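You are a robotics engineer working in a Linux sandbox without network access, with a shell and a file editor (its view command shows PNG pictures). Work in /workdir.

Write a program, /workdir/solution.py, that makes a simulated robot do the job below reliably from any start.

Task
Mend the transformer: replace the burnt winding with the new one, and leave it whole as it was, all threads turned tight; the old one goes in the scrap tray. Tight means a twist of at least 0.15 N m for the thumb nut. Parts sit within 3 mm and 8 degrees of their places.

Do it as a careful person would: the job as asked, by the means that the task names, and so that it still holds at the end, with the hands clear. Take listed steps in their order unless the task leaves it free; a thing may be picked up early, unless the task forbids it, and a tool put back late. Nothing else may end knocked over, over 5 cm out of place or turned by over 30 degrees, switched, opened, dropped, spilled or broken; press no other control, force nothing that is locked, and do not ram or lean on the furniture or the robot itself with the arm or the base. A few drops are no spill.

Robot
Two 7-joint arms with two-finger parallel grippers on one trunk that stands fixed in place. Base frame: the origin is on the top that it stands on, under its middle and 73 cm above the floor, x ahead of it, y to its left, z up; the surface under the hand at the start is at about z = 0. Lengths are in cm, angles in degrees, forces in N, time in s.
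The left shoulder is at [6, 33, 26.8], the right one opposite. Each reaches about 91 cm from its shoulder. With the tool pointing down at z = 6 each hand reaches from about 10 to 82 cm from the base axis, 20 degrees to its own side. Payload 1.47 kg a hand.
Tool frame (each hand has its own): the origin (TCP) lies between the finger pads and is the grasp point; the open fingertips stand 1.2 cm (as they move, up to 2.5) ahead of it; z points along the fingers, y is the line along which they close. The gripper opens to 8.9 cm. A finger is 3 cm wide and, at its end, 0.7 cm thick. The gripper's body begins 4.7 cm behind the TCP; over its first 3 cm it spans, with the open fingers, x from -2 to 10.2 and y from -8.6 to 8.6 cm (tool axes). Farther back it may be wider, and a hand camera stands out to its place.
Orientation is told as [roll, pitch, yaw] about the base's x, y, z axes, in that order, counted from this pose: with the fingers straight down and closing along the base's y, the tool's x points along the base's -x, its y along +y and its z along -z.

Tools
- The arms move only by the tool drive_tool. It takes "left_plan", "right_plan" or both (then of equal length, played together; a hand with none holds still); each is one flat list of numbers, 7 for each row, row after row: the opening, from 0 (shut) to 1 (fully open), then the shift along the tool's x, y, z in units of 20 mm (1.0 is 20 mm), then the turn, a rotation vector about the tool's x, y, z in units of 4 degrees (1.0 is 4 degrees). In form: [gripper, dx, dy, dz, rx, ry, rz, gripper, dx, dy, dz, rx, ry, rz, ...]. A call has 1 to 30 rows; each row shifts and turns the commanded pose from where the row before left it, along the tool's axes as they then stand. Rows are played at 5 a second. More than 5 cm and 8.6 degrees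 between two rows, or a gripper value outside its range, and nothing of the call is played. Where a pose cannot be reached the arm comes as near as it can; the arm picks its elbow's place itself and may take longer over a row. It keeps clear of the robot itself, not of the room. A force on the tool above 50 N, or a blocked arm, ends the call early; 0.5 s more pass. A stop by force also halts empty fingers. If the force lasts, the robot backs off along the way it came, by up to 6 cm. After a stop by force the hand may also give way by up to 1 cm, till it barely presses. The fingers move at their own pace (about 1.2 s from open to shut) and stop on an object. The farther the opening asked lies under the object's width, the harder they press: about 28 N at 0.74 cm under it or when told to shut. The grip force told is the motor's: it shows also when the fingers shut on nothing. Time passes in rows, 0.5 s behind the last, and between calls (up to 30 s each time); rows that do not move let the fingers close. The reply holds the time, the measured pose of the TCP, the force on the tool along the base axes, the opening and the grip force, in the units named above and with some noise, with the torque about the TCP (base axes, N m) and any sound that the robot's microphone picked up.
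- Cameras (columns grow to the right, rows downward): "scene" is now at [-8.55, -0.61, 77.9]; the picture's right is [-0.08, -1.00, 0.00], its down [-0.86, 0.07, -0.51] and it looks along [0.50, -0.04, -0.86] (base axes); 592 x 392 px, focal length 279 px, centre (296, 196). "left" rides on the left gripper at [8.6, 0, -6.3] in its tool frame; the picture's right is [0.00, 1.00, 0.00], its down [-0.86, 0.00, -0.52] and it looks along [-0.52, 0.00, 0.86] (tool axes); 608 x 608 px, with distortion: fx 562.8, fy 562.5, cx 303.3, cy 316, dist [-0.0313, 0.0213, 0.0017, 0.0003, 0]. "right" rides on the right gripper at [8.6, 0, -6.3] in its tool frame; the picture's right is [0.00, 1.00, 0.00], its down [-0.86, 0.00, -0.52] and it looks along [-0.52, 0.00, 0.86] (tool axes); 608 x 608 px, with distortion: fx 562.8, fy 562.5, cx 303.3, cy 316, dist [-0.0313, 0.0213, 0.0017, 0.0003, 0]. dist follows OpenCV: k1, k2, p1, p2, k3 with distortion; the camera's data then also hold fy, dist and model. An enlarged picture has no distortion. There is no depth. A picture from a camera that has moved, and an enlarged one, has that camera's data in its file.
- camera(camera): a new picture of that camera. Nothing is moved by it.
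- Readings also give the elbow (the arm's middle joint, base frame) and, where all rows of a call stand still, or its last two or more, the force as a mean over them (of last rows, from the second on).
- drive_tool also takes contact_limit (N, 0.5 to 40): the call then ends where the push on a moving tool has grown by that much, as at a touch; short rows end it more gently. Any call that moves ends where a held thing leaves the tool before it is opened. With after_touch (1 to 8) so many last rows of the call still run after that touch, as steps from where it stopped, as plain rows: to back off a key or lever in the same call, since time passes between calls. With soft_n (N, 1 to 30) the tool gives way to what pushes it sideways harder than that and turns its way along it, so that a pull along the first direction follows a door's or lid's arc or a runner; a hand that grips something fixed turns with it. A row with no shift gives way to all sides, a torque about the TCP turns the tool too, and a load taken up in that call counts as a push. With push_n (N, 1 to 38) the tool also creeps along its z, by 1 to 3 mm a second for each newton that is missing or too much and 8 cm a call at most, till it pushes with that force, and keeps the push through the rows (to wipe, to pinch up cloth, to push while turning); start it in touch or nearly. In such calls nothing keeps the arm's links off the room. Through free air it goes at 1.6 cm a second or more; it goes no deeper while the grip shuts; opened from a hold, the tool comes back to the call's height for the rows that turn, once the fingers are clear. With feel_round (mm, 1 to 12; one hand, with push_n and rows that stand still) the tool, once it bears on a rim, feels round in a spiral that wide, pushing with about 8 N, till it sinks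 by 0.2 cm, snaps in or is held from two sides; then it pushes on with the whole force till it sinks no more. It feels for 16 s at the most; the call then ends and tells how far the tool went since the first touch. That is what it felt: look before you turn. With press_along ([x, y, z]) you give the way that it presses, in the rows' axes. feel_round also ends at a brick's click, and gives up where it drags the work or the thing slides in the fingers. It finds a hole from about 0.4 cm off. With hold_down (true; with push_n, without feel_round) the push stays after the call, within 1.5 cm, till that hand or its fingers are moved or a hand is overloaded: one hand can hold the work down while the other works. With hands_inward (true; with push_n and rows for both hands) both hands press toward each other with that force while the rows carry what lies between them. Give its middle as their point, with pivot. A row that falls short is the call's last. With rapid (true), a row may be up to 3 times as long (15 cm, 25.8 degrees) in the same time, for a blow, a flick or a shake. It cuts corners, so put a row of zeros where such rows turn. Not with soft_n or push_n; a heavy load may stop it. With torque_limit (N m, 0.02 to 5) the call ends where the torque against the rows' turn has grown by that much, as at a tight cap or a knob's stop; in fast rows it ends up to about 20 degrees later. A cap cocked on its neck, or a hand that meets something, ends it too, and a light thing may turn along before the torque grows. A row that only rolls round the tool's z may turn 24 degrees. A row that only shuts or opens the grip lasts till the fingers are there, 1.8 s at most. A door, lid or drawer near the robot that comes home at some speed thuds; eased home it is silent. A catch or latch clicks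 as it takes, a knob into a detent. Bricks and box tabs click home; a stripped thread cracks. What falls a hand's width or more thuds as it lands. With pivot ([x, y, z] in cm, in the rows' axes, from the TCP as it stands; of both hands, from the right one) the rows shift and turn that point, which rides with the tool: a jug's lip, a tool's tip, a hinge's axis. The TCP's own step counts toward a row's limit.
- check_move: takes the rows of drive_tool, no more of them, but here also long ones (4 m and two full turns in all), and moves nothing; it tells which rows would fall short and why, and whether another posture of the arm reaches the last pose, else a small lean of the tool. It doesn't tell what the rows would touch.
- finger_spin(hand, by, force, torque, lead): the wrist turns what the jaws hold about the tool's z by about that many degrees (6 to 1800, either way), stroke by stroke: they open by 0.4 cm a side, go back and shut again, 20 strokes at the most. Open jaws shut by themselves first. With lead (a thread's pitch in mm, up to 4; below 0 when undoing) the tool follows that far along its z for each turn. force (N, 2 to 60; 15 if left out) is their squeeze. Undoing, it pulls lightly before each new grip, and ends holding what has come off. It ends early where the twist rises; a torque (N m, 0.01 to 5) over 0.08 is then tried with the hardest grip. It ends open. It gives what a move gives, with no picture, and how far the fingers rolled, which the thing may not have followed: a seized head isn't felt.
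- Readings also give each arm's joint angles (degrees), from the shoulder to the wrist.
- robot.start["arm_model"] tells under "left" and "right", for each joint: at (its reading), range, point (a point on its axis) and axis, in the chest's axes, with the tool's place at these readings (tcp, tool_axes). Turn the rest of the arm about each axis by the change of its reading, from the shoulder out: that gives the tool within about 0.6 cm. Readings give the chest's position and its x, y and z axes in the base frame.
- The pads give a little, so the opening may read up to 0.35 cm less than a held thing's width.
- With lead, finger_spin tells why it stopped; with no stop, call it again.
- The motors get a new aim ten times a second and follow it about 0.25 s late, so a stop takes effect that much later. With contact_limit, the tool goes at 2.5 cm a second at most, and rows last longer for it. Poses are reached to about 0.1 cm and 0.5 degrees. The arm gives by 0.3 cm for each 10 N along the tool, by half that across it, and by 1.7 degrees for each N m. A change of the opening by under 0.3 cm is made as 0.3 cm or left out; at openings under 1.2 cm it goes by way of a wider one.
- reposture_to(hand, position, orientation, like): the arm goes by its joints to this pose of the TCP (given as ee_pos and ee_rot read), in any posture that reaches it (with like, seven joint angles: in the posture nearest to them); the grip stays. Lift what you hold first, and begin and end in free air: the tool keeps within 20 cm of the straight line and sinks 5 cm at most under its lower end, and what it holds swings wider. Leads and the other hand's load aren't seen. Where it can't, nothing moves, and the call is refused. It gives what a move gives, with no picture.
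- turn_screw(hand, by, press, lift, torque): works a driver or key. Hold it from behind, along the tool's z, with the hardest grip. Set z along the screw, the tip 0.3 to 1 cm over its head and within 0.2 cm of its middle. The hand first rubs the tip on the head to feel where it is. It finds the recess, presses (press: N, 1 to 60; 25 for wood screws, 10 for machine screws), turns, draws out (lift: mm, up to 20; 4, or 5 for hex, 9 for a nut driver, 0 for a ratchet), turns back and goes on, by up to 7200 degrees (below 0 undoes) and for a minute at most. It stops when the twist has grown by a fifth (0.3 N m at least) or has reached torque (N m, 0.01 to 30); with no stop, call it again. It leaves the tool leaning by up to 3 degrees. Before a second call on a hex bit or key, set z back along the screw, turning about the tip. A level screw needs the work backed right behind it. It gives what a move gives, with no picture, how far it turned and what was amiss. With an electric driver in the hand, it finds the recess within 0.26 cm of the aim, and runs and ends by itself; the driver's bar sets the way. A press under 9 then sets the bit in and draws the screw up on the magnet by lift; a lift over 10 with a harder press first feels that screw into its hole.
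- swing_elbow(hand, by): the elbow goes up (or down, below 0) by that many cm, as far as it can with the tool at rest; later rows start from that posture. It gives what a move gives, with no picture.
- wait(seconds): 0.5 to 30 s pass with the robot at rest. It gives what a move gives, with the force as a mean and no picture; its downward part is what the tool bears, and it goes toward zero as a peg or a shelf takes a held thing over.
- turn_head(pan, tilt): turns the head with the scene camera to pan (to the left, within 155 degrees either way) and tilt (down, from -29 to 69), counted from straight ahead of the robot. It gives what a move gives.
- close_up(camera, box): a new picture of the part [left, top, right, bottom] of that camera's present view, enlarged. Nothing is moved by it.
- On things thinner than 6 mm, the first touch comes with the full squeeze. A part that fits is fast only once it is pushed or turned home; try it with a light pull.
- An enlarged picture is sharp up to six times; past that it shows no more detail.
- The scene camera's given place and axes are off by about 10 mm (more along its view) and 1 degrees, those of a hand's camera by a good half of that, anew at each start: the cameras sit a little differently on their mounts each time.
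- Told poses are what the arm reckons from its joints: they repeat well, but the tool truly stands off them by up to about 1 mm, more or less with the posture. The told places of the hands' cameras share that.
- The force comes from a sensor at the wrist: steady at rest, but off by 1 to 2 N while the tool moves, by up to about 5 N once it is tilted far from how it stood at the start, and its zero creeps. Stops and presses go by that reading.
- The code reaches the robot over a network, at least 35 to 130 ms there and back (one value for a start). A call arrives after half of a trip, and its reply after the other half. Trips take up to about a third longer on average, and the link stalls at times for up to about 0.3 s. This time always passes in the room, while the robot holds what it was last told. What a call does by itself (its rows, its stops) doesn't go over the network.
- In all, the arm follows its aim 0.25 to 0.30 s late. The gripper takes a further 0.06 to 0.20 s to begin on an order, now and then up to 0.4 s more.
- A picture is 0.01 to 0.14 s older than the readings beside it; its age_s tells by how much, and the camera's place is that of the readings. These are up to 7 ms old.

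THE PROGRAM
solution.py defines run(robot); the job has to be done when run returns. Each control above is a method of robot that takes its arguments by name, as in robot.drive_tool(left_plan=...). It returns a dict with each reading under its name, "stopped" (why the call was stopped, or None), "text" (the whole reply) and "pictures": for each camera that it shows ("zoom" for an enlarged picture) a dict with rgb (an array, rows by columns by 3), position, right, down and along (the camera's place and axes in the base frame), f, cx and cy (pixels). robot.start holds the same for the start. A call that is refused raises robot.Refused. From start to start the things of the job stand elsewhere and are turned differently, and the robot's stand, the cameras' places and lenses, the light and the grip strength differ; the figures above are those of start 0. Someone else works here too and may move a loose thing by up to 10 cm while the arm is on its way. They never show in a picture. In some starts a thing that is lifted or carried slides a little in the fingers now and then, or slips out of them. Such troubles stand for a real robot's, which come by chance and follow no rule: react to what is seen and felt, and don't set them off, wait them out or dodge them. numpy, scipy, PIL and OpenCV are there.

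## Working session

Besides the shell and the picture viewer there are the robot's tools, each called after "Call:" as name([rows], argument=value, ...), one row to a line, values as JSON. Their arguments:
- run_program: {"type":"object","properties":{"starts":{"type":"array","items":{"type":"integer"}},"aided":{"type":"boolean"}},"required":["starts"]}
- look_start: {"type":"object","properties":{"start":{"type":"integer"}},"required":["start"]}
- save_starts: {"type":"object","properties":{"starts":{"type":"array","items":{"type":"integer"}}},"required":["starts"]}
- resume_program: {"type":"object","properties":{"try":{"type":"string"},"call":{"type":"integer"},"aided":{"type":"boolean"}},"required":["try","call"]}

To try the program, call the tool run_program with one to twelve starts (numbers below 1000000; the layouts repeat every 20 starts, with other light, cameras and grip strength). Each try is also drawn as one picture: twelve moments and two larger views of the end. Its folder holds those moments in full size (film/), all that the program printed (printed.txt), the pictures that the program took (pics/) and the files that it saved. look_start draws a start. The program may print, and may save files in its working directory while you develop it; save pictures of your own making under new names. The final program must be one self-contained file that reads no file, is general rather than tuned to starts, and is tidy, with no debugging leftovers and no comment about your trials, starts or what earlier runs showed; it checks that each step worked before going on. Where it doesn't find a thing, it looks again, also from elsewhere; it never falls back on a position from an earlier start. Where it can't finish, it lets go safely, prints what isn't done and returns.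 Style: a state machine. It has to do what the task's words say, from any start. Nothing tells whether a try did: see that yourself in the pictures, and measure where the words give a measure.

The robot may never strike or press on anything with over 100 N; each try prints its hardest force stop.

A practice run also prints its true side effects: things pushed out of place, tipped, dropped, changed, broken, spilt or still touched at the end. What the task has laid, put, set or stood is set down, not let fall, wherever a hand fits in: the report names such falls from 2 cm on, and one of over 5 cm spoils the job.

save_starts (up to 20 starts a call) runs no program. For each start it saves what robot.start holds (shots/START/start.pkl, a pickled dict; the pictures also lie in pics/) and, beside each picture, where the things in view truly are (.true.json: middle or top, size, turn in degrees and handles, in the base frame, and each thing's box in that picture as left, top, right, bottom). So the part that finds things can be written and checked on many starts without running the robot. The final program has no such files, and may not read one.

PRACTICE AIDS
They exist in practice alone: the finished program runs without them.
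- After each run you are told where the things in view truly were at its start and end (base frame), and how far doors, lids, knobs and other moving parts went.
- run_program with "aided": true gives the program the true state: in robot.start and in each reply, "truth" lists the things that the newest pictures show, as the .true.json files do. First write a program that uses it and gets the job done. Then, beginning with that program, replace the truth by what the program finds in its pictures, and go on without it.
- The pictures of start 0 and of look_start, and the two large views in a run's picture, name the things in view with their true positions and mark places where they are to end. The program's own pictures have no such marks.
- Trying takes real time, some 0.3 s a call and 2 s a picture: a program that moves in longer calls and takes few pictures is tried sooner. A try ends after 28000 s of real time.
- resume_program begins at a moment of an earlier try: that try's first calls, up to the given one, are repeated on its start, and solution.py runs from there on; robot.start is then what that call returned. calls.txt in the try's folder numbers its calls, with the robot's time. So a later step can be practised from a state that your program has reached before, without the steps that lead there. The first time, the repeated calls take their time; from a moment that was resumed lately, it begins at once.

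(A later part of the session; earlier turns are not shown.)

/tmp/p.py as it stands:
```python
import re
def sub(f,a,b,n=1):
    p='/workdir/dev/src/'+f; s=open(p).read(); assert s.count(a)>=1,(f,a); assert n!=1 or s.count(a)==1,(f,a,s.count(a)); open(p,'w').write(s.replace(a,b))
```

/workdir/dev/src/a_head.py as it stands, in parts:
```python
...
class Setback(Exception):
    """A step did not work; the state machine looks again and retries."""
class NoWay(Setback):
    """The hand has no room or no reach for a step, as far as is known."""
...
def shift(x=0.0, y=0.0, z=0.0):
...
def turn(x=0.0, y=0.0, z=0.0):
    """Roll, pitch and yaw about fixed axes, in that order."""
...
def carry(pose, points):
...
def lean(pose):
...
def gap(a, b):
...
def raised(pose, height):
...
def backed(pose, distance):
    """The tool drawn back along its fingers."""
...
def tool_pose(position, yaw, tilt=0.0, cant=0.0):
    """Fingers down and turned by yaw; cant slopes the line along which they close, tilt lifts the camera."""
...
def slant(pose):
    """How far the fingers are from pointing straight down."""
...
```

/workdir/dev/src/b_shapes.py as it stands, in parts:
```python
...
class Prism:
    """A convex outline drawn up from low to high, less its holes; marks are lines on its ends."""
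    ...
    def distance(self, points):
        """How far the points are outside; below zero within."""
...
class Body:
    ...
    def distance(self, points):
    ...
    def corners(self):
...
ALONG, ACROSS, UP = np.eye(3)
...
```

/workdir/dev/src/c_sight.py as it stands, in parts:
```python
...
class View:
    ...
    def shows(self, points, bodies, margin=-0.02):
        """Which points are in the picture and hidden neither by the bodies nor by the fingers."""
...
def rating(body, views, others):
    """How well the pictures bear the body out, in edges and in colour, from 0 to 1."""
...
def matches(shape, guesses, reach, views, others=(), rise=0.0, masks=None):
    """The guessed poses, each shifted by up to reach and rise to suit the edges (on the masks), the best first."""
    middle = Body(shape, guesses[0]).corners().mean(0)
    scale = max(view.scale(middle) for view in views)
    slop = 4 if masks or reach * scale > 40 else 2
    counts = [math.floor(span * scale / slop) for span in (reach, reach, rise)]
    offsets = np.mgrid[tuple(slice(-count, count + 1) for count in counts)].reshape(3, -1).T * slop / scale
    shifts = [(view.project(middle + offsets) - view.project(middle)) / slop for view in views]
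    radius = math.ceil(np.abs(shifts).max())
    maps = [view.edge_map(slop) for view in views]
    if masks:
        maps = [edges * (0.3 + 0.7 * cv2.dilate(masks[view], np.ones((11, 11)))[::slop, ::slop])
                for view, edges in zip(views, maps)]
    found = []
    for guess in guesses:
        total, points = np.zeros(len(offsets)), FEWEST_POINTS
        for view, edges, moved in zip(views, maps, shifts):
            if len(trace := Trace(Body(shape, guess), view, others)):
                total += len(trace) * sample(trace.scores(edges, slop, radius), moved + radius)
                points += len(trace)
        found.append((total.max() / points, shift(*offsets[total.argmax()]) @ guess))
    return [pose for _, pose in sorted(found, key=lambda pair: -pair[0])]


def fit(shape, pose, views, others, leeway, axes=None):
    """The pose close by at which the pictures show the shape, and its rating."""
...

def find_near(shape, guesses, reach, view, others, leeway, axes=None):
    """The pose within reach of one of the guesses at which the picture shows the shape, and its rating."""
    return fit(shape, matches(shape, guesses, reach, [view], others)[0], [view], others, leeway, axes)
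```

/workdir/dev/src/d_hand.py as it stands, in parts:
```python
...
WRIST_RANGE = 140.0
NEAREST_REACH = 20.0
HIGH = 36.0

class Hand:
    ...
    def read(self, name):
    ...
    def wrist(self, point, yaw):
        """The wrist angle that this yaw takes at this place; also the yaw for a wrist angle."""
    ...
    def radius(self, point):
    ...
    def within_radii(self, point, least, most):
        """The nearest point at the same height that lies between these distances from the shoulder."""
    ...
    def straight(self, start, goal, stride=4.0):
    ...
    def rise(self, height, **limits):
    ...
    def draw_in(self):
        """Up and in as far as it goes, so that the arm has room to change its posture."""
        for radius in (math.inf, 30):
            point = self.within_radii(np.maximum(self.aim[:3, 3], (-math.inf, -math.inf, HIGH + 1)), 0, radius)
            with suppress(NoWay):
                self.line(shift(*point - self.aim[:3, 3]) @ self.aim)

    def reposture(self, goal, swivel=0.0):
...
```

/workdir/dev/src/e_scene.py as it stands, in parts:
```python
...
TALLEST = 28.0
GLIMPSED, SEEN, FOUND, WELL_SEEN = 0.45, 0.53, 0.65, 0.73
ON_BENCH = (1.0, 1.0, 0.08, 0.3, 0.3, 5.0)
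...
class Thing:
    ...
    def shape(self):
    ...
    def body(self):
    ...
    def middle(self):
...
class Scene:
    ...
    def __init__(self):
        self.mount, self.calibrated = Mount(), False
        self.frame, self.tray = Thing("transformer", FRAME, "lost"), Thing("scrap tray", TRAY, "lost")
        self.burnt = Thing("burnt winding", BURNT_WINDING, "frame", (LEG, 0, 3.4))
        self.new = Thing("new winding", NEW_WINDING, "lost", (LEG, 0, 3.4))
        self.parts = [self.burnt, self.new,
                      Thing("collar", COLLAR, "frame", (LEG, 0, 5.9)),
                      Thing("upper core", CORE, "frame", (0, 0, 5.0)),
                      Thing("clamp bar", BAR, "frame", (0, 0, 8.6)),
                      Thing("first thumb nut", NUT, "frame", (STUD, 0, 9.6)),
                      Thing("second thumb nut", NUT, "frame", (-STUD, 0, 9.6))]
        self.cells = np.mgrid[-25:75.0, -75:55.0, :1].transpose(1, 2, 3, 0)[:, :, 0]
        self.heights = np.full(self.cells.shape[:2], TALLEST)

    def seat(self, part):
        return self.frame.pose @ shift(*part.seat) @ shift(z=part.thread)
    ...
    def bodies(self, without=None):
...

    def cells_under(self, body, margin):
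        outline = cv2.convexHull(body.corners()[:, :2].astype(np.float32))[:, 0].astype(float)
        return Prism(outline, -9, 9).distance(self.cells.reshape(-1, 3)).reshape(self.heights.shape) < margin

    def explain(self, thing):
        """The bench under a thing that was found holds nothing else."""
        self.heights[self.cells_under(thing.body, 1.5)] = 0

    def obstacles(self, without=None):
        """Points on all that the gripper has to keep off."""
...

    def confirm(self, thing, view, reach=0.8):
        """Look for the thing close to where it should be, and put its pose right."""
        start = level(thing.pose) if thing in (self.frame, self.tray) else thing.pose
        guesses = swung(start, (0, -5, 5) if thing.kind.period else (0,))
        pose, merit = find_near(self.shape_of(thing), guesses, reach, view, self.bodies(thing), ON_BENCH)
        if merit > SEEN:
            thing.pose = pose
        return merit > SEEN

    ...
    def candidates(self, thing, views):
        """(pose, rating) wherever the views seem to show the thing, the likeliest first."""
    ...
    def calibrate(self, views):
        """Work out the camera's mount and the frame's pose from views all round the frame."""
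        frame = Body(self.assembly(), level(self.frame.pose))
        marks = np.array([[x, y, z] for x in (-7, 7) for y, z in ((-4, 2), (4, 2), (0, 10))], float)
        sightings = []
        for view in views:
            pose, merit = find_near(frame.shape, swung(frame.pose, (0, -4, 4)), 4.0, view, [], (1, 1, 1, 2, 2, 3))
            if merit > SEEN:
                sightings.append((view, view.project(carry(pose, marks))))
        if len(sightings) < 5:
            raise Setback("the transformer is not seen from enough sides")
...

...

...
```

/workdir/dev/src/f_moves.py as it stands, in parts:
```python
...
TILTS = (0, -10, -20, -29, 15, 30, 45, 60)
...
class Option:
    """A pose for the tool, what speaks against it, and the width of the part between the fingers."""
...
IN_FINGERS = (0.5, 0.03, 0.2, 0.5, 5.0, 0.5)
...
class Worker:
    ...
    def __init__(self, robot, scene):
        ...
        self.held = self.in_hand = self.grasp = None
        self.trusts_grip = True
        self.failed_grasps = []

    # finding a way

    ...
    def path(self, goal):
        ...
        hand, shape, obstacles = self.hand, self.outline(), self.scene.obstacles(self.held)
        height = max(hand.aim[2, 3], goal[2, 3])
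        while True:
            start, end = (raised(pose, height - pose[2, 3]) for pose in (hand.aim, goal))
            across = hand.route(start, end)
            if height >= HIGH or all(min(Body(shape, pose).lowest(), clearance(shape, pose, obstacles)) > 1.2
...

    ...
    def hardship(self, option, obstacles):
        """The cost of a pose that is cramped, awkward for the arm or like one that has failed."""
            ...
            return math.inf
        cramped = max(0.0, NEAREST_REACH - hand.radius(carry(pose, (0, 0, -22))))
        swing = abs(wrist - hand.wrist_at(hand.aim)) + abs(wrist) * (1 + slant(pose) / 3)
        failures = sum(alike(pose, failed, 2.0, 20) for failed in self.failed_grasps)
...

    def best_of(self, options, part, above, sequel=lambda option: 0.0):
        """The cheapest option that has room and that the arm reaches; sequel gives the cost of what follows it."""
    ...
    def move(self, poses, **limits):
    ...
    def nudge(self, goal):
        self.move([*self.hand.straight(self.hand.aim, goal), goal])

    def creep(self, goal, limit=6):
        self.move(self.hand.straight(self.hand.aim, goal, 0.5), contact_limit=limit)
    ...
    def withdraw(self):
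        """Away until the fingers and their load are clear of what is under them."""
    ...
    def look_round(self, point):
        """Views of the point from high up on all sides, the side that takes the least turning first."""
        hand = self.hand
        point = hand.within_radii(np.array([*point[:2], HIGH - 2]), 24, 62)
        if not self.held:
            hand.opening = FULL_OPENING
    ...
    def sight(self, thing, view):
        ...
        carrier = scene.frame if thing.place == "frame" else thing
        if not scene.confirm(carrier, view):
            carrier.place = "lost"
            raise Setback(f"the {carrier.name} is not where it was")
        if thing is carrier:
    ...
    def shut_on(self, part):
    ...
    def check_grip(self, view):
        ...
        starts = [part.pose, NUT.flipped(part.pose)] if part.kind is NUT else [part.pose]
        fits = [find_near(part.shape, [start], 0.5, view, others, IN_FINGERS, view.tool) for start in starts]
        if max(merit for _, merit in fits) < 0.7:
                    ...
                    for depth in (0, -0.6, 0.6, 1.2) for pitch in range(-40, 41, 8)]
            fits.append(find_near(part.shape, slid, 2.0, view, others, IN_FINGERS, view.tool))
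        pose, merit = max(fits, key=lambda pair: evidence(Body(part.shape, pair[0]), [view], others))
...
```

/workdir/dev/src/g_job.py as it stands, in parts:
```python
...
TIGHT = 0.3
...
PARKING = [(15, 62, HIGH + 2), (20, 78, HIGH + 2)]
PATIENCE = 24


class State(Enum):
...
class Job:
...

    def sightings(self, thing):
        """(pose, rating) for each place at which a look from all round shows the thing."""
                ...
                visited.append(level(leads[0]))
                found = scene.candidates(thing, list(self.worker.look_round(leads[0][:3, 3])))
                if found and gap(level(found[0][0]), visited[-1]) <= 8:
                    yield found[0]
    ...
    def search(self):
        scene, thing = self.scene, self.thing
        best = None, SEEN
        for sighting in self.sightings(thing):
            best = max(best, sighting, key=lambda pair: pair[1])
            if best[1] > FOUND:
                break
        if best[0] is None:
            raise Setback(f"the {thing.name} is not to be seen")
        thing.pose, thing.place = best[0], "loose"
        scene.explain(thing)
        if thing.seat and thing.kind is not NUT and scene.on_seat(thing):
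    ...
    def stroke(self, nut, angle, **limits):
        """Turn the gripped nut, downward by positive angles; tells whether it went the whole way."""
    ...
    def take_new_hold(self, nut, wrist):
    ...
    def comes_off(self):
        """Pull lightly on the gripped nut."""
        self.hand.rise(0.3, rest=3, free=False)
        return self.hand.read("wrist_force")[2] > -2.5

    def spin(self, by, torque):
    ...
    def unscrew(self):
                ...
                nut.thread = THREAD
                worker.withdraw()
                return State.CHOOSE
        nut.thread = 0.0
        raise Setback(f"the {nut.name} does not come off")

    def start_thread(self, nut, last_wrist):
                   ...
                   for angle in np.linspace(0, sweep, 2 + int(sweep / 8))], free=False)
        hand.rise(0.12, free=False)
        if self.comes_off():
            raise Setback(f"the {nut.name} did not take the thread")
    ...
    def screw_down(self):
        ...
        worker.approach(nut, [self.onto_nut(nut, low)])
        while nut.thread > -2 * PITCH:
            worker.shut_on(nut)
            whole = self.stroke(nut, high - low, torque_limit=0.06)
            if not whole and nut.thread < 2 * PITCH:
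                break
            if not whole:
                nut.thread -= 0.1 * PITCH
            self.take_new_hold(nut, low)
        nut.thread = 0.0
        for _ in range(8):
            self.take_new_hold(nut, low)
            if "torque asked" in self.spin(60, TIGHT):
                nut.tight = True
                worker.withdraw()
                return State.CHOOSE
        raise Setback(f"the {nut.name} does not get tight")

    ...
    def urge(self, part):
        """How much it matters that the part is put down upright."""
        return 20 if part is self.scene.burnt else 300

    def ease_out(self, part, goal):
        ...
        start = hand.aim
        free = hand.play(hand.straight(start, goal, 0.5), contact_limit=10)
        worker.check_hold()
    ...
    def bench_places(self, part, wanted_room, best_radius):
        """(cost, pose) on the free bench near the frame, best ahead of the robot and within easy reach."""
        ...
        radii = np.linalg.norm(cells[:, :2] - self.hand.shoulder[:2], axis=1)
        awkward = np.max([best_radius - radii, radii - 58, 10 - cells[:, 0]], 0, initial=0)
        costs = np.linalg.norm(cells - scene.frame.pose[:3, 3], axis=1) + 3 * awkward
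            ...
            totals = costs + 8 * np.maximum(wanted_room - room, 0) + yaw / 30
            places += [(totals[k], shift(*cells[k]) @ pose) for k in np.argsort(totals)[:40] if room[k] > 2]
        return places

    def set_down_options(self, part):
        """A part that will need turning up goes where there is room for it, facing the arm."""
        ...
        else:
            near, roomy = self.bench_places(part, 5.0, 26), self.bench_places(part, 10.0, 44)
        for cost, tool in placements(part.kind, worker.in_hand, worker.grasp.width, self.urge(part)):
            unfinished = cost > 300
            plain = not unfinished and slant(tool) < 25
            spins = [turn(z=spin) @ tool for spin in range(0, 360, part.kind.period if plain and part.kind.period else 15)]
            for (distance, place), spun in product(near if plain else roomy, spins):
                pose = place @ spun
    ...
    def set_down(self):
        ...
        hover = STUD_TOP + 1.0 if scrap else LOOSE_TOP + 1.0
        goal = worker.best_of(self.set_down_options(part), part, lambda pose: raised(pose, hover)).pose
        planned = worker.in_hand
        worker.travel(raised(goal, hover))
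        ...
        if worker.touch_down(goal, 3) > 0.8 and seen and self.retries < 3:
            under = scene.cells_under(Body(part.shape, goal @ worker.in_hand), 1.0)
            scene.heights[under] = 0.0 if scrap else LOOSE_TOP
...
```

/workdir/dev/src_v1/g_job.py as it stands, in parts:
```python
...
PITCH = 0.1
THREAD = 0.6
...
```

```bash
cd /workdir && cat > /tmp/e.py <<'E'
exec(open('/tmp/p.py').read())
# multi-view confirm
sub('c_sight.py','''def find_near(shape, guesses, reach, view, others, leeway, axes=None):
    """The pose within reach of one of the guesses at which the picture shows the shape, and its rating."""
    return fit(shape, matches(shape, guesses, reach, [view], others)[0], [view], others, leeway, axes)''',
'''def find_near(shape, guesses, reach, views, others, leeway, axes=None):
    """The pose within reach of one of the guesses at which the pictures show the shape, and its rating."""
    return fit(shape, matches(shape, guesses, reach, views, others)[0], views, others, leeway, axes)''')
sub('e_scene.py','def confirm(self, thing, view, reach=0.8):','def confirm(self, thing, views, reach=0.8):')
sub('e_scene.py','guesses, reach, view, self.bodies(thing), ON_BENCH)','guesses, reach, views, self.bodies(thing), ON_BENCH)')
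sub('e_scene.py','4.0, view, [], (1, 1, 1, 2, 2, 3))','4.0, [view], [], (1, 1, 1, 2, 2, 3))')
sub('f_moves.py','scene.confirm(carrier, view):\n            carrier.place = "lost"\n','scene.confirm(carrier, [view]):\n            carrier.place = "lost"\n            scene.mirages.append(carrier.pose)\n')
sub('f_moves.py','0.5, view, others, IN_FINGERS','0.5, [view], others, IN_FINGERS')
sub('f_moves.py','2.0, view, others, IN_FINGERS','2.0, [view], others, IN_FINGERS')
sub('e_scene.py','0.45, 0.53, 0.65, 0.73','0.45, 0.53, 0.6, 0.73')
sub('e_scene.py','''        self.heights = np.full(self.cells.shape[:2], TALLEST)
''','''        self.heights = np.full(self.cells.shape[:2], TALLEST)
        self.mirages = []       # poses at which a close look did not show what was expected
''')
sub('e_scene.py','''    def cells_under(self, body, margin):
        outline = cv2.convexHull(body.corners()[:, :2].astype(np.float32))[:, 0].astype(float)
        return Prism(outline, -9, 9).distance(self.cells.reshape(-1, 3)).reshape(self.heights.shape) < margin
''','''    def cells_under(self, points, margin):
        """Which cells lie within margin of the outline round the points."""
        outline = cv2.convexHull(points[:, :2].astype(np.float32))[:, 0].astype(float)
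        return Prism(outline, -99, 99).distance(self.cells.reshape(-1, 3)).reshape(self.heights.shape) < margin

    def off_the_walls(self, point):
        """The nearest point over which the hand can turn: a wall may stand wherever the bench is seen to end."""
        behind = [(-30, -70, 0), (-30, 70, 0)]
        inner = self.cells[self.cells_under(np.vstack([self.cells[self.heights == 0], behind]), -16.0)]
        return inner[np.linalg.norm(inner - point, axis=1).argmin()]
''')
sub('e_scene.py','self.cells_under(thing.body, 1.5)','self.cells_under(thing.body.corners(), 1.5)')
sub('g_job.py','scene.cells_under(Body(part.shape, goal @ worker.in_hand), 1.0)','scene.cells_under(Body(part.shape, goal @ worker.in_hand).corners(), 1.0)')
sub('f_moves.py','''        point = hand.within_radii(np.array([*point[:2], HIGH - 2]), 24, 62)
''','''        point = hand.within_radii(self.scene.off_the_walls(point) + (HIGH - 2) * UP, 24, 62)
''')
# path
sub('f_moves.py','''        height = max(hand.aim[2, 3], goal[2, 3])
        while True:
            start, end = (raised(pose, height - pose[2, 3]) for pose in (hand.aim, goal))
''','''        height = min(hand.aim[2, 3], goal[2, 3])
        while True:
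            start, end = (raised(pose, max(0.0, height - pose[2, 3])) for pose in (hand.aim, goal))
''')
sub('f_moves.py','''        cramped = max(0.0, NEAREST_REACH - hand.radius(carry(pose, (0, 0, -22))))
''','''        radius = hand.radius(backed(pose, HAND_LENGTH)[:3, 3])
        cramped = max(0.0, NEAREST_REACH - radius, (radius - FARTHEST_REACH) / 2)
''')
sub('d_hand.py','''NEAREST_REACH = 20.0
''','''NEAREST_REACH, FARTHEST_REACH = 20.0, 58.0
HAND_LENGTH = 22.0
''')
sub('g_job.py','radii - 58,','radii - FARTHEST_REACH,')
# pull test
sub('f_moves.py','''        self.move([*self.hand.straight(self.hand.aim, goal), goal])
''','''        self.move([*self.hand.straight(self.hand.aim, goal), goal])
        self.tare = self.hand.read("wrist_force")[2]
''')
sub('f_moves.py','''        self.trusts_grip = True
        self.failed_grasps = []
''','''        self.trusts_grip = True
        self.tare = 0.0         # the upward force as last read in free air
        self.failed_grasps = []
''')
sub('g_job.py','''        """Pull lightly on the gripped nut."""
        self.hand.rise(0.3, rest=3, free=False)
        return self.hand.read("wrist_force")[2] > -2.5
''','''        """Pull lightly on the gripped nut, a little higher each time."""
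        for _ in range(4):
            self.hand.rise(0.2, rest=2, free=False)
            if self.hand.read("wrist_force")[2] < self.worker.tare - 3.0:
                return False
        return True
''')
sub('g_job.py','''        hand.rise(0.12, free=False)
        if self.comes_off():''','''        if self.comes_off():''')
sub('g_job.py','''        while nut.thread > -2 * PITCH:
            worker.shut_on(nut)
            whole = self.stroke(nut, high - low, torque_limit=0.06)
            if not whole and nut.thread < 2 * PITCH:
                break
            if not whole:
                nut.thread -= 0.1 * PITCH
            self.take_new_hold(nut, low)
        nut.thread = 0.0
        for _ in range(8):
            self.take_new_hold(nut, low)
            if "torque asked" in self.spin(60, TIGHT):
                nut.tight = True
                worker.withdraw()
                return State.CHOOSE
        raise''','''        for _ in range(round(2 * 360 * THREAD / PITCH / (high - low))):
            worker.shut_on(nut)
            whole = self.stroke(nut, high - low, torque_limit=0.06)
            nut.thread = max(nut.thread, 0.0)
            self.take_new_hold(nut, low)
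            if whole and nut.thread > 0:
                continue
            if "torque asked" in self.spin(60, TIGHT):
                nut.thread, nut.tight = 0.0, True
                worker.withdraw()
                return State.CHOOSE
            nut.thread -= PITCH * 60 / 360
            self.take_new_hold(nut, low)
        raise''')
sub('g_job.py','hand.straight(start, goal, 0.5), contact_limit=10)','hand.straight(start, goal, 0.4), contact_limit=7)')
# search
sub('g_job.py','''                found = scene.candidates(thing, list(self.worker.look_round(leads[0][:3, 3])))
''','''                found = scene.candidates(thing, self.look_over(leads[0][:3, 3]))
''')
sub('g_job.py','''    def sightings(self, thing):''','''    def look_over(self, point):
        """Views of the point from all round, which also tell whether the frame was nudged."""
        scene, views = self.scene, list(self.worker.look_round(point))
        showing = [view for view in views if view.shows(scene.frame.middle[None], [])[0]]
        if scene.frame.place == "loose" and len(showing) > 1:
            scene.confirm(scene.frame, showing, 2.0)
        return views

    def sightings(self, thing):''')
sub('g_job.py','''        best = None, SEEN
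        for sighting in self.sightings(thing):
            best = max(best, sighting, key=lambda pair: pair[1])
            if best[1] > FOUND:
                break
        if best[0] is None:
            raise Setback(f"the {thing.name} is not to be seen")
        thing.pose, thing.place = best[0], "loose"
''','''        found = []
        for pose, merit in self.sightings(thing):
            if merit > SEEN:
                found.append((merit - 0.07 * sum(gap(pose, mirage) < 2 for mirage in scene.mirages), pose))
            if found and found[-1][0] > FOUND:
                break
        if not found:
            raise NoWay(f"the {thing.name} is not to be seen")
        thing.pose, thing.place = max(found, key=lambda pair: pair[0])[1], "loose"
''')
# set down with room for what follows
sub('g_job.py','''            places += [(totals[k], shift(*cells[k]) @ pose) for k in np.argsort(totals)[:40] if room[k] > 2]
        return places
''','''            places += [(totals[k], shift(*cells[k]) @ pose) for k in np.flatnonzero(room > 2)]
        return sorted(places, key=lambda place: place[0])
''')
sub('g_job.py','''            near, roomy = self.bench_places(part, 5.0, 26), self.bench_places(part, 10.0, 44)
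''','''            near, roomy = self.bench_places(part, 5.0, 26)[:80], self.bench_places(part, 10.0, 44)[:400:4]
''')
sub('g_job.py','''            unfinished = cost > 300
            plain = not unfinished and slant(tool) < 25
            spins = [turn(z=spin) @ tool for spin in range(0, 360, part.kind.period if plain and part.kind.period else 15)]
''','''            unfinished = cost > QUARTER_TURN
            plain = not unfinished and slant(tool) < 25
            spins = [turn(z=spin) @ tool for spin in range(0, 360, plain * part.kind.period or 15)]
''')
sub('g_job.py','''        return 20 if part is self.scene.burnt else 300
''','''        return 20 if part is self.scene.burnt else QUARTER_TURN
''')
sub('g_job.py','''PATIENCE = 24
''','''PATIENCE = 24
QUARTER_TURN = 300      # the cost of a part that is put down a quarter turn off upright
''')
sub('g_job.py','''        goal = worker.best_of(self.set_down_options(part), part, lambda pose: raised(pose, hover)).pose
        planned''','''        obstacles = scene.obstacles(part)

        def turning_up(option):
            """How hard it will be to take the part again from the side, where that is needed."""
            if scrap or lean(option.pose @ worker.in_hand) % (180 if part.kind.two_sided else 360) < 55:
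                return 0.0
            point = option.pose[:3, 3]
            steep = tool_pose(point, self.hand.wrist(point, 0), max(TILTS))
            return min(150.0, worker.hardship(Option(0.0, steep, part.kind.width), obstacles))

        goal = worker.best_of(self.set_down_options(part), part, lambda pose: raised(pose, hover), turning_up).pose
        planned''')
sub('g_job.py','''        with suppress(NoWay):
            worker.withdraw()
''','''        try:
            worker.withdraw()
        except NoWay as trouble:
            self.trouble = trouble
''')
E
python3 /tmp/e.py; grep -n "two_sided else 360" dev/src/*.py
```

```text
dev/src/b_shapes.py:199:        return [(abs(wrap(roll, 180 if self.two_sided else 360)) / 90, abs(off), self.resting(roll + off))
dev/src/e_scene.py:46:    top = 180 if kind.two_sided else 360
dev/src/g_job.py:381:            if scrap or lean(option.pose @ worker.in_hand) % (180 if part.kind.two_sided else 360) < 55:
```

```bash
cd /workdir; ls -la . dev dev/src; wc -l dev/src/*.py; cat dev/build.sh; cat /tmp/p.py; cat dev/src/a_head.py dev/src/b_shapes.py
```

```text
.:
total 132
drwxr-xr-x  7 agent agent  4096 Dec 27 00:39 .
drwxr-xr-x 22 root  root   4096 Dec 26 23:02 ..
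drwxr-xr-x  4 agent agent  4096 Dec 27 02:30 dev
-rw-r--r--  1 agent agent     0 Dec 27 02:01 log.txt
drwxr-xr-x  2 agent agent  4096 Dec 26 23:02 pics
drwxr-xr-x 69 agent agent  4096 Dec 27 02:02 runs
drwxr-xr-x 22 agent agent  4096 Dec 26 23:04 shots
-rw-r--r--  1 agent agent 94500 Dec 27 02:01 solution.py
drwxr-xr-x  3 agent agent  4096 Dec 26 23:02 start0

dev:
total 160
drwxr-xr-x 4 agent agent 4096 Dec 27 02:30 .
drwxr-xr-x 7 agent agent 4096 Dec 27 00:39 ..
-rw-r--r-- 1 agent agent 3669 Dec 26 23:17 base.py
-rwxr-xr-x 1 agent agent  272 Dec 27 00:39 build.sh
-rw-r--r-- 1 agent agent 1379 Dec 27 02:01 dropper.py
-rw-r--r-- 1 agent agent  445 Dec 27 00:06 dump.py
-rw-r--r-- 1 agent agent  693 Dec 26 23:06 e1.py
-rw-r--r-- 1 agent agent  831 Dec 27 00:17 e10.py
-rw-r--r-- 1 agent agent 1269 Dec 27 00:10 e11.py
-rw-r--r-- 1 agent agent  500 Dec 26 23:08 e2.py
-rw-r--r-- 1 agent agent  353 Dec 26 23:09 e3.py
-rw-r--r-- 1 agent agent 1147 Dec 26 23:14 e4.py
-rw-r--r-- 1 agent agent 1819 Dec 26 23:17 e5.py
-rw-r--r-- 1 agent agent 5927 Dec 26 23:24 e6.py
-rw-r--r-- 1 agent agent 2027 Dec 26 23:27 e7.py
-rw-r--r-- 1 agent agent  772 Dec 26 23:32 e8.py
-rw-r--r-- 1 agent agent  895 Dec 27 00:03 e9.py
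-rwxr-xr-x 1 agent agent  223 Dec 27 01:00 ev.sh
-rw-r--r-- 1 agent agent 4994 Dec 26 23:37 h6.py
-rw-r--r-- 1 agent agent 3307 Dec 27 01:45 hooks.py
-rw-r--r-- 1 agent agent  546 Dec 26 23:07 mont.py
-rw-r--r-- 1 agent agent 2974 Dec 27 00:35 mounts.pkl
-rw-r--r-- 1 agent agent  971 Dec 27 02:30 pl.py
-rw-r--r-- 1 agent agent 4776 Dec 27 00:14 shapefit.py
-rw-r--r-- 1 agent agent 1940 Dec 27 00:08 spy.py
drwxr-xr-x 2 agent agent 4096 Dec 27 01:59 src
drwxr-xr-x 2 agent agent 4096 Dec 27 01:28 src_v1
-rw-r--r-- 1 agent agent  937 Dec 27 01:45 t10.py
-rw-r--r-- 1 agent agent 1081 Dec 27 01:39 t11.py
-rw-r--r-- 1 agent agent 1696 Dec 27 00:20 t4.py
-rw-r--r-- 1 agent agent 2116 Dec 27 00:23 t5.py
-rw-r--r-- 1 agent agent 1346 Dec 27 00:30 t6.py
-rw-r--r-- 1 agent agent 1575 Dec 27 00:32 t7.py
-rw-r--r-- 1 agent agent  803 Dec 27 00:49 t8.py
-rw-r--r-- 1 agent agent 1733 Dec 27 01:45 t9.py
-rw-r--r-- 1 agent agent 3319 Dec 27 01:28 vt.py
-rw-r--r-- 1 agent agent 1493 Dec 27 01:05 x_collect.py

dev/src:
total 104
drwxr-xr-x 2 agent agent  4096 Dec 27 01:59 .
drwxr-xr-x 4 agent agent  4096 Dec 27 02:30 ..
-rw-r--r-- 1 agent agent  4044 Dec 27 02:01 a_head.py
-rw-r--r-- 1 agent agent 11799 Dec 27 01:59 b_shapes.py
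-rw-r--r-- 1 agent agent 16335 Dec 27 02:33 c_sight.py
-rw-r--r-- 1 agent agent  6137 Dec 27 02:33 d_hand.py
-rw-r--r-- 1 agent agent 13503 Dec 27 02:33 e_scene.py
-rw-r--r-- 1 agent agent 14397 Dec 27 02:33 f_moves.py
-rw-r--r-- 1 agent agent 23856 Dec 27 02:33 g_job.py
  139 dev/src/a_head.py
  243 dev/src/b_shapes.py
  314 dev/src/c_sight.py
  139 dev/src/d_hand.py
  264 dev/src/e_scene.py
  310 dev/src/f_moves.py
  526 dev/src/g_job.py
 1935 total
#!/bin/bash
cd /workdir
cat dev/src/*.py > solution.py
if [ "$1" = dev ]; then (echo; cat dev/spy.py dev/hooks.py $2) >> solution.py; fi
python3 -c "import ast;ast.parse(open('solution.py').read())" && python3 -c "import solution" && wc -l solution.py; rm -rf __pycache__
import re
def sub(f,a,b,n=1):
    p='/workdir/dev/src/'+f; s=open(p).read(); assert s.count(a)>=1,(f,a); assert n!=1 or s.count(a)==1,(f,a,s.count(a)); open(p,'w').write(s.replace(a,b))
"""Mend the line output transformer: swap its burnt winding for the new one.

Lengths are in cm and angles in degrees; poses are 4 x 4 matrices in the base frame.
"""
import heapq
import math
from collections import Counter
from contextlib import suppress
from dataclasses import dataclass, field
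from enum import Enum, auto
from functools import cached_property, lru_cache
from itertools import islice, product

import cv2
import numpy as np
from scipy import ndimage
from scipy.optimize import least_squares
from scipy.spatial import cKDTree
from scipy.spatial.transform import Rotation


class Setback(Exception):
    """A step did not work; the state machine looks again and retries."""


class NoWay(Setback):
    """The hand has no room or no reach for a step, as far as is known."""


# ---------------------------------------------------------------- geometry

def wrap(angle, period=360.0):
    return (angle + period / 2) % period - period / 2


def shift(x=0.0, y=0.0, z=0.0):
    pose = np.eye(4)
    pose[:3, 3] = x, y, z
    return pose


def turn(x=0.0, y=0.0, z=0.0):
    """Roll, pitch and yaw about fixed axes, in that order."""
    (cx, sx), (cy, sy), (cz, sz) = ((math.cos(angle), math.sin(angle)) for angle in map(math.radians, (x, y, z)))
    return np.array([[cz * cy, cz * sy * sx - sz * cx, cz * sy * cx + sz * sx, 0.0],
                     [sz * cy, sz * sy * sx + cz * cx, sz * sy * cx - cz * sx, 0.0],
                     [-sy, cy * sx, cy * cx, 0.0], [0.0, 0.0, 0.0, 1.0]])


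def angles_of(pose):
    """The inverse of turn."""
    return [math.degrees(math.atan2(pose[2, 1], pose[2, 2])), -math.degrees(math.asin(np.clip(pose[2, 0], -1, 1))),
            heading(pose)]


def motion(step):
    """The pose for a shift and a rotation vector."""
    pose = shift(*step[:3])
    pose[:3, :3] = Rotation.from_rotvec(step[3:], degrees=True).as_matrix()
    return pose


def step_of(pose):
    return np.r_[pose[:3, 3], Rotation.from_matrix(pose[:3, :3]).as_rotvec(degrees=True)]


def inv(pose):
    return np.linalg.inv(pose)


def carry(pose, points):
    return np.asarray(points, float) @ pose[:3, :3].T + pose[:3, 3]


def heading(pose):
    return math.degrees(math.atan2(pose[1, 0], pose[0, 0]))


def lean(pose):
    return math.degrees(math.acos(np.clip(pose[2, 2], -1, 1)))


def gap(a, b):
    return float(np.linalg.norm(a[:3, 3] - b[:3, 3]))


def alike(a, b, distance, angle):
    return gap(a, b) < distance and np.sum(a[:3, :3] * b[:3, :3]) > 1 + 2 * math.cos(math.radians(angle))


def level(pose):
    return shift(*pose[:2, 3]) @ turn(z=heading(pose))


def raised(pose, height):
    return shift(z=height) @ pose


def backed(pose, distance):
    """The tool drawn back along its fingers."""
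    return pose @ shift(z=-distance)


def turned(pose, angle, point):
    """The pose turned about the upright through the point."""
    return shift(*point) @ turn(z=angle) @ shift(*-point) @ pose


def squared(pose, direction):
    """The pose turned about its own z until its x points most nearly along direction."""
    local = direction @ pose[:3, :3]
    return pose @ turn(z=math.degrees(math.atan2(local[1], local[0])))


def tool_pose(position, yaw, tilt=0.0, cant=0.0):
    """Fingers down and turned by yaw; cant slopes the line along which they close, tilt lifts the camera."""
    return shift(*position) @ turn(z=yaw) @ turn(x=cant) @ turn(y=180 + tilt)


def yaw_and_cant(across):
    """The angles at which the fingers close along that direction."""
    return math.degrees(math.atan2(-across[0], across[1])), math.degrees(math.asin(np.clip(across[2], -1, 1)))


def tool_angles(pose):
    yaw, cant = yaw_and_cant(pose[:3, 1])
    return yaw, math.degrees(math.atan2(pose[2, 0], -pose[2, 2])), cant


def slant(pose):
    """How far the fingers are from pointing straight down."""
    return 180 - lean(pose)


def fingertip(opening):
    """How far the fingertips stand ahead of the TCP; they swing on 5.5 cm links."""
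    return math.sqrt(5.5 ** 2 - (opening / 2 - 0.9) ** 2) - 3.0


# ---------------------------------------------------------------- shapes

ARM_LENGTH = 40.0


def disc(radius, x=0.0, y=0.0, corners=32, phase=0.0):
    angles = np.radians(phase + 360 * np.arange(corners) / corners)
    return np.c_[x + radius * np.cos(angles), y + radius * np.sin(angles)]


def oblong(length, width, x=0.0, y=0.0, radius=0.0):
    corners = np.array([[1, 1], [-1, 1], [-1, -1], [1, -1]]) * [length / 2 - radius, width / 2 - radius]
    if not radius:
        return corners + [x, y]
    return np.vstack([disc(radius, x + cx, y + cy, 16, 90 * k)[:5] for k, (cx, cy) in enumerate(corners)])


def along_outline(outline, spacing):
    """Evenly spaced points on an outline, with its direction there."""
    sides = np.roll(outline, -1, 0) - outline
    lengths = np.linalg.norm(sides, axis=1)
    ends = np.cumsum(lengths)
    count = max(16, round(ends[-1] / spacing))
    places = (np.arange(count) + 0.5) * ends[-1] / count
    side = np.searchsorted(ends, places)
    directions = sides[side] / lengths[side, None]
    return outline[side] + directions * (places - ends[side] + lengths[side])[:, None], directions


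def bounding_lines(outline):
    sides = np.roll(outline, -1, 0) - outline
    normals = np.c_[sides[:, 1], -sides[:, 0]] / np.linalg.norm(sides, axis=1)[:, None]
    return normals, np.sum(normals * outline, 1)


def passage(normals, offsets, origin, rays):
    """Where each ray enters and leaves a convex region, in shares of its length."""
    rates = rays @ normals.T
    rates[np.abs(rates) < 1e-9] = 1e-9
    shares = (offsets - normals @ origin) / rates
    return np.where(rates < 0, shares, -np.inf).max(1), np.where(rates > 0, shares, np.inf).min(1)


class Prism:
    """A convex outline drawn up from low to high, less its holes; marks are lines on its ends."""

    def __init__(self, outline, low, high, colour=None, holes=(), marks=(), weight=1.0):
        self.outline, self.low, self.high = outline, low, high
        self.colour, self.holes, self.marks, self.weight = colour, holes, marks, weight
        self.walls = bounding_lines(outline)
        self.hole_walls = [bounding_lines(hole) for hole in holes]
        rims = [along_outline(line, 0.2) for line in (outline, *holes, *marks)]
        self.rim = np.vstack([np.c_[p, np.full(len(p), z)] for p, _ in rims for z in (high, low)])
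        self.rim_direction = np.vstack([np.c_[d, np.zeros(len(d))] for _, d in rims for _ in (0, 1)])
        self.corners = np.vstack([np.c_[outline, np.full(len(outline), z)] for z in (low, high)])

    def edges(self, eye):
        """Points and directions of the rims and of the upright edges that show from eye."""
        normals, offsets = self.walls
        facing = normals @ eye[:2] > offsets
        shown = facing != np.roll(facing, 1) if len(facing) > 6 else facing | np.roll(facing, 1)
        heights = np.arange(self.low + 0.1, self.high, 0.2)
        upright = np.array([[*corner, z] for corner in self.outline[shown] for z in heights]).reshape(-1, 3)
        return (np.vstack([self.rim, upright]),
                np.vstack([self.rim_direction, np.tile([0, 0, 1], (len(upright), 1))]))

    def skin(self, spacing):
        """Points spread over the outside."""
        ring, _ = along_outline(self.outline, spacing)
        ring = np.vstack([ring, self.outline]) if len(self.outline) <= 6 else ring
        heights = np.linspace(self.low, self.high, 2 + int((self.high - self.low) / spacing))
        low, high = self.outline.min(0), self.outline.max(0)
        grid = np.mgrid[low[0] + spacing / 2:high[0]:spacing, low[1] + spacing / 2:high[1]:spacing]
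        ends = np.c_[grid.reshape(2, -1).T, np.full(grid[0].size, (self.low + self.high) / 2)]
        ends = ends[self.distance(ends) < 0, :2]
        return np.vstack([np.c_[ring, np.full(len(ring), z)] for z in heights]
                         + [np.c_[ends, np.full(len(ends), z)] for z in (self.low, self.high)])

    def hit(self, eye, rays, margin):
        """The share of each ray at which it meets the prism (grown by margin), or infinity."""
        slab = np.array([[1.0], [-1.0]]), np.array([self.high, -self.low]) + margin
        enter, leave = passage(*slab, eye[2:], rays[:, 2:])
        side_in, side_out = passage(self.walls[0], self.walls[1] + margin, eye[:2], rays[:, :2])
        enter, leave = np.maximum(enter, side_in), np.minimum(leave, side_out)
        for normals, offsets in self.hole_walls:
            hole_in, hole_out = passage(normals, offsets - margin, eye[:2], rays[:, :2])
            enter = np.where((hole_in <= enter) & (enter < hole_out), hole_out, enter)
        return np.where((enter < leave) & (leave > 0), enter, np.inf)

    def distance(self, points):
        """How far the points are outside; below zero within."""
        side = (points[:, :2] @ self.walls[0].T - self.walls[1]).max(1)
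        for normals, offsets in self.hole_walls:
            side = np.maximum(side, (offsets - points[:, :2] @ normals.T).min(1))
        return np.maximum(side, np.maximum(points[:, 2] - self.high, self.low - points[:, 2]))

    def moved(self, offset, weight):
        outline, *lines = (line + offset[:2] for line in (self.outline, *self.holes, *self.marks))
        return Prism(outline, self.low + offset[2], self.high + offset[2], self.colour,
                     lines[:len(self.holes)], lines[len(self.holes):], self.weight * weight)


@dataclass(eq=False)
class Body:
    shape: list
    pose: np.ndarray

    def distance(self, points):
        local = carry(inv(self.pose), points)
        return np.min([prism.distance(local) for prism in self.shape], 0)

    def skin(self, spacing):
        return carry(self.pose, np.vstack([prism.skin(spacing) for prism in self.shape]))

    def corners(self):
        return carry(self.pose, np.vstack([prism.corners for prism in self.shape]))

    def lowest(self):
        return float(self.corners()[:, 2].min())


@lru_cache(64)
def finger_shape(opening):
    """Both fingers in the tool's frame."""
    tip = fingertip(opening)
    return [Prism(oblong(3.0, thickness, 0, side * (opening + thickness) / 2), -5.0, tip - back)
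            for side in (1, -1) for thickness, back in ((0.72, 0.0), (1.3, 1.4), (2.8, 4.2))]


@lru_cache(64)
def gripper_shape(opening):
    """Fingers, links, camera and body, each with the room that it passes through on its way in."""
    return [*(Prism(prism.outline, -ARM_LENGTH, prism.high) for prism in finger_shape(opening)),
            Prism(oblong(4.0, max(11.0, opening + 8.4)), -ARM_LENGTH, -4.7),
            Prism(oblong(8.2, 4.4, 6.1), -ARM_LENGTH, -4.7),
            Prism(disc(4.2, corners=8), -ARM_LENGTH, -7.7)]


@lru_cache(64)
def gripper_corners(opening):
    """The gripper's corners, each with the height that it should keep above the bench."""
    corners = np.vstack([prism.corners for prism in gripper_shape(opening)])
    return corners, np.where(corners[:, 2] > -4.0, 0.08, 0.9)


def headroom(pose, opening):
    """How much lower the gripper might go over the bare bench."""
    corners, margins = gripper_corners(opening)
    return pose[2, 3] + float((corners @ pose[2, :3] - margins).min())


# ---------------------------------------------------------------- the things of the job

@dataclass
class Pinch:
    """A way to take a thing: the point between the fingers and the line along which they close."""
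    middle: tuple
    across: tuple
    width: float
    depth: float            # how far past the middle the fingertips may go


@dataclass(eq=False)
class Kind:
    """A sort of thing, with its origin under its middle. The first prism is the one that tells it."""
    shape: list
    period: float = 0.0     # the turn after which it looks the same, 0 if round
    two_sided: bool = False
    pinches: list = ()      # the first is the one for work on the frame
    rim: float = 0.0        # how far above its seat it meets what it goes onto
    rests: dict = field(default_factory=lambda: {0: 0})     # turns about its x at which it lies, with their play

    @property
    def width(self):
        return self.pinches[0].width

    @cached_property
    def middle(self):
        return Body(self.shape[:1], np.eye(4)).corners().mean(0)

    @cached_property
    def size(self):
        return np.ptp(self.shape[0].outline, axis=0)

    def about_middle(self, roll, pitch=0.0, yaw=0.0):
        return turn(roll, pitch, yaw) @ shift(*-self.middle)

    def flipped(self, pose):
        return pose @ shift(*self.middle) @ self.about_middle(180)

    def resting(self, roll, yaw=0.0):
        """The pose in which it touches the bench when turned over by roll, its middle on the z axis."""
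        pose = self.about_middle(roll, 0.0, yaw)
        return raised(pose, -Body(self.shape, pose).lowest())

    @cached_property
    def landings(self):
        """(quarter turns from upright, degrees left to settle, pose) for each way to stand it on the bench."""
        return [(abs(wrap(roll, 180 if self.two_sided else 360)) / 90, abs(off), self.resting(roll + off))
                for roll, play in self.rests.items() for off in sorted({0, play, -play, play / 2, -play / 2})]


def diameters(height, width, depth):
    return [Pinch((0, 0, height), turn(z=angle)[:3, 0], width, depth) for angle in range(0, 180, 15)]


def winding_kind(colour):
    return Kind([Prism(disc(2.6), 0.9, 2.5, colour, [disc(1.03)], [disc(2.2)]),
                 Prism(disc(1.03), 0.0, 3.4, "brown", [disc(0.8)], weight=0.6)],
                two_sided=True, pinches=diameters(1.7, 5.2, 0.8), rim=1.55, rests={0: 12, 180: 12, 90: 6, -90: 6})


STUD, LEG, STUD_TOP = 6.0, 2.2, 10.6
PITCH, THREAD = 0.1, 0.6
ALONG, ACROSS, UP = np.eye(3)
FRAME = Kind([Prism(oblong(15.0, 6.8), 1.55, 2.0, "brown"),
              Prism(oblong(16.95, 10.85), 0.0, 1.55, weight=0.3),
              Prism(oblong(6.15, 1.75), 2.0, 3.4, "grey", weight=0.3),
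              Prism(disc(1.4, -LEG), 3.75, 6.45, "brown", [disc(1.03, -LEG)]),
              Prism(disc(1.03, -LEG), 3.4, 6.8, "brown", [disc(0.78, -LEG)]),
              *[Prism(disc(0.7, x), 3.4, 4.95, "grey", weight=0.5) for x in (LEG, -LEG)],
              *[Prism(disc(0.555, x, corners=6, phase=30), 2.0, 8.6) for x in (STUD, -STUD)],
              *[Prism(disc(0.3, x), 8.6, STUD_TOP - 0.05) for x in (STUD, -STUD)]], period=360)
TRAY = Kind([Prism(oblong(9.6, 12.6, radius=0.8), 0.0, 0.4, "red", weight=0.0),
             Prism(oblong(10.0, 13.0, radius=1.0), 0.0, 2.5, "red", [oblong(9.4, 12.4, radius=0.7)])], period=180)
NUT = Kind([Prism(disc(1.272), 0.4, 1.4, "brass", [disc(0.305)]),
            Prism(disc(0.7), 0.0, 0.4, "brass", [disc(0.39)])],
           pinches=diameters(0.9, 2.55, 0.6), rim=1.0, rests={0: 20, 90: 12, -90: 12, 180: 20})
BAR = Kind([Prism(oblong(14.4, 2.0), 0.0, 1.0, "silver", [disc(0.385, STUD), disc(0.385, -STUD)])],
           period=180, two_sided=True, rim=2.0, rests={0: 52, 180: 52, 90: 0, -90: 0},
           pinches=[Pinch((x, 0, 0.5), across, width, 0.35)
                    for across, width in ((ACROSS, 2.0), (UP, 1.0)) for x in (0, -3, 3, -6, 6)])
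CORE = Kind([Prism(oblong(6.15, 1.76), 2.22, 3.55, "grey"),
             *[Prism(disc(0.69, x), 0.0, 2.22, "grey") for x in (LEG, -LEG)]],
            period=180, rim=1.8, rests={0: 5, 90: 20, -90: 20, 180: 20},
            pinches=[*(Pinch((x, 0, 2.9), ACROSS, 1.8, 0.6) for x in (0, -LEG, LEG)),
                     Pinch((0, 0, 2.9), ALONG, 6.15, 0.6),
                     *(Pinch((x, 0, 1.78), UP, 3.55, 0.6) for x in (-LEG, LEG))])
COLLAR = Kind([Prism(disc(2.405), 0.0, 0.8, "red", [disc(1.16)])],
              two_sided=True, pinches=diameters(0.4, 4.8, 0.25), rim=0.9, rests={0: 45, 180: 45, 90: 0, -90: 0})
BURNT_WINDING, NEW_WINDING = winding_kind("sooty"), winding_kind("cream")
```

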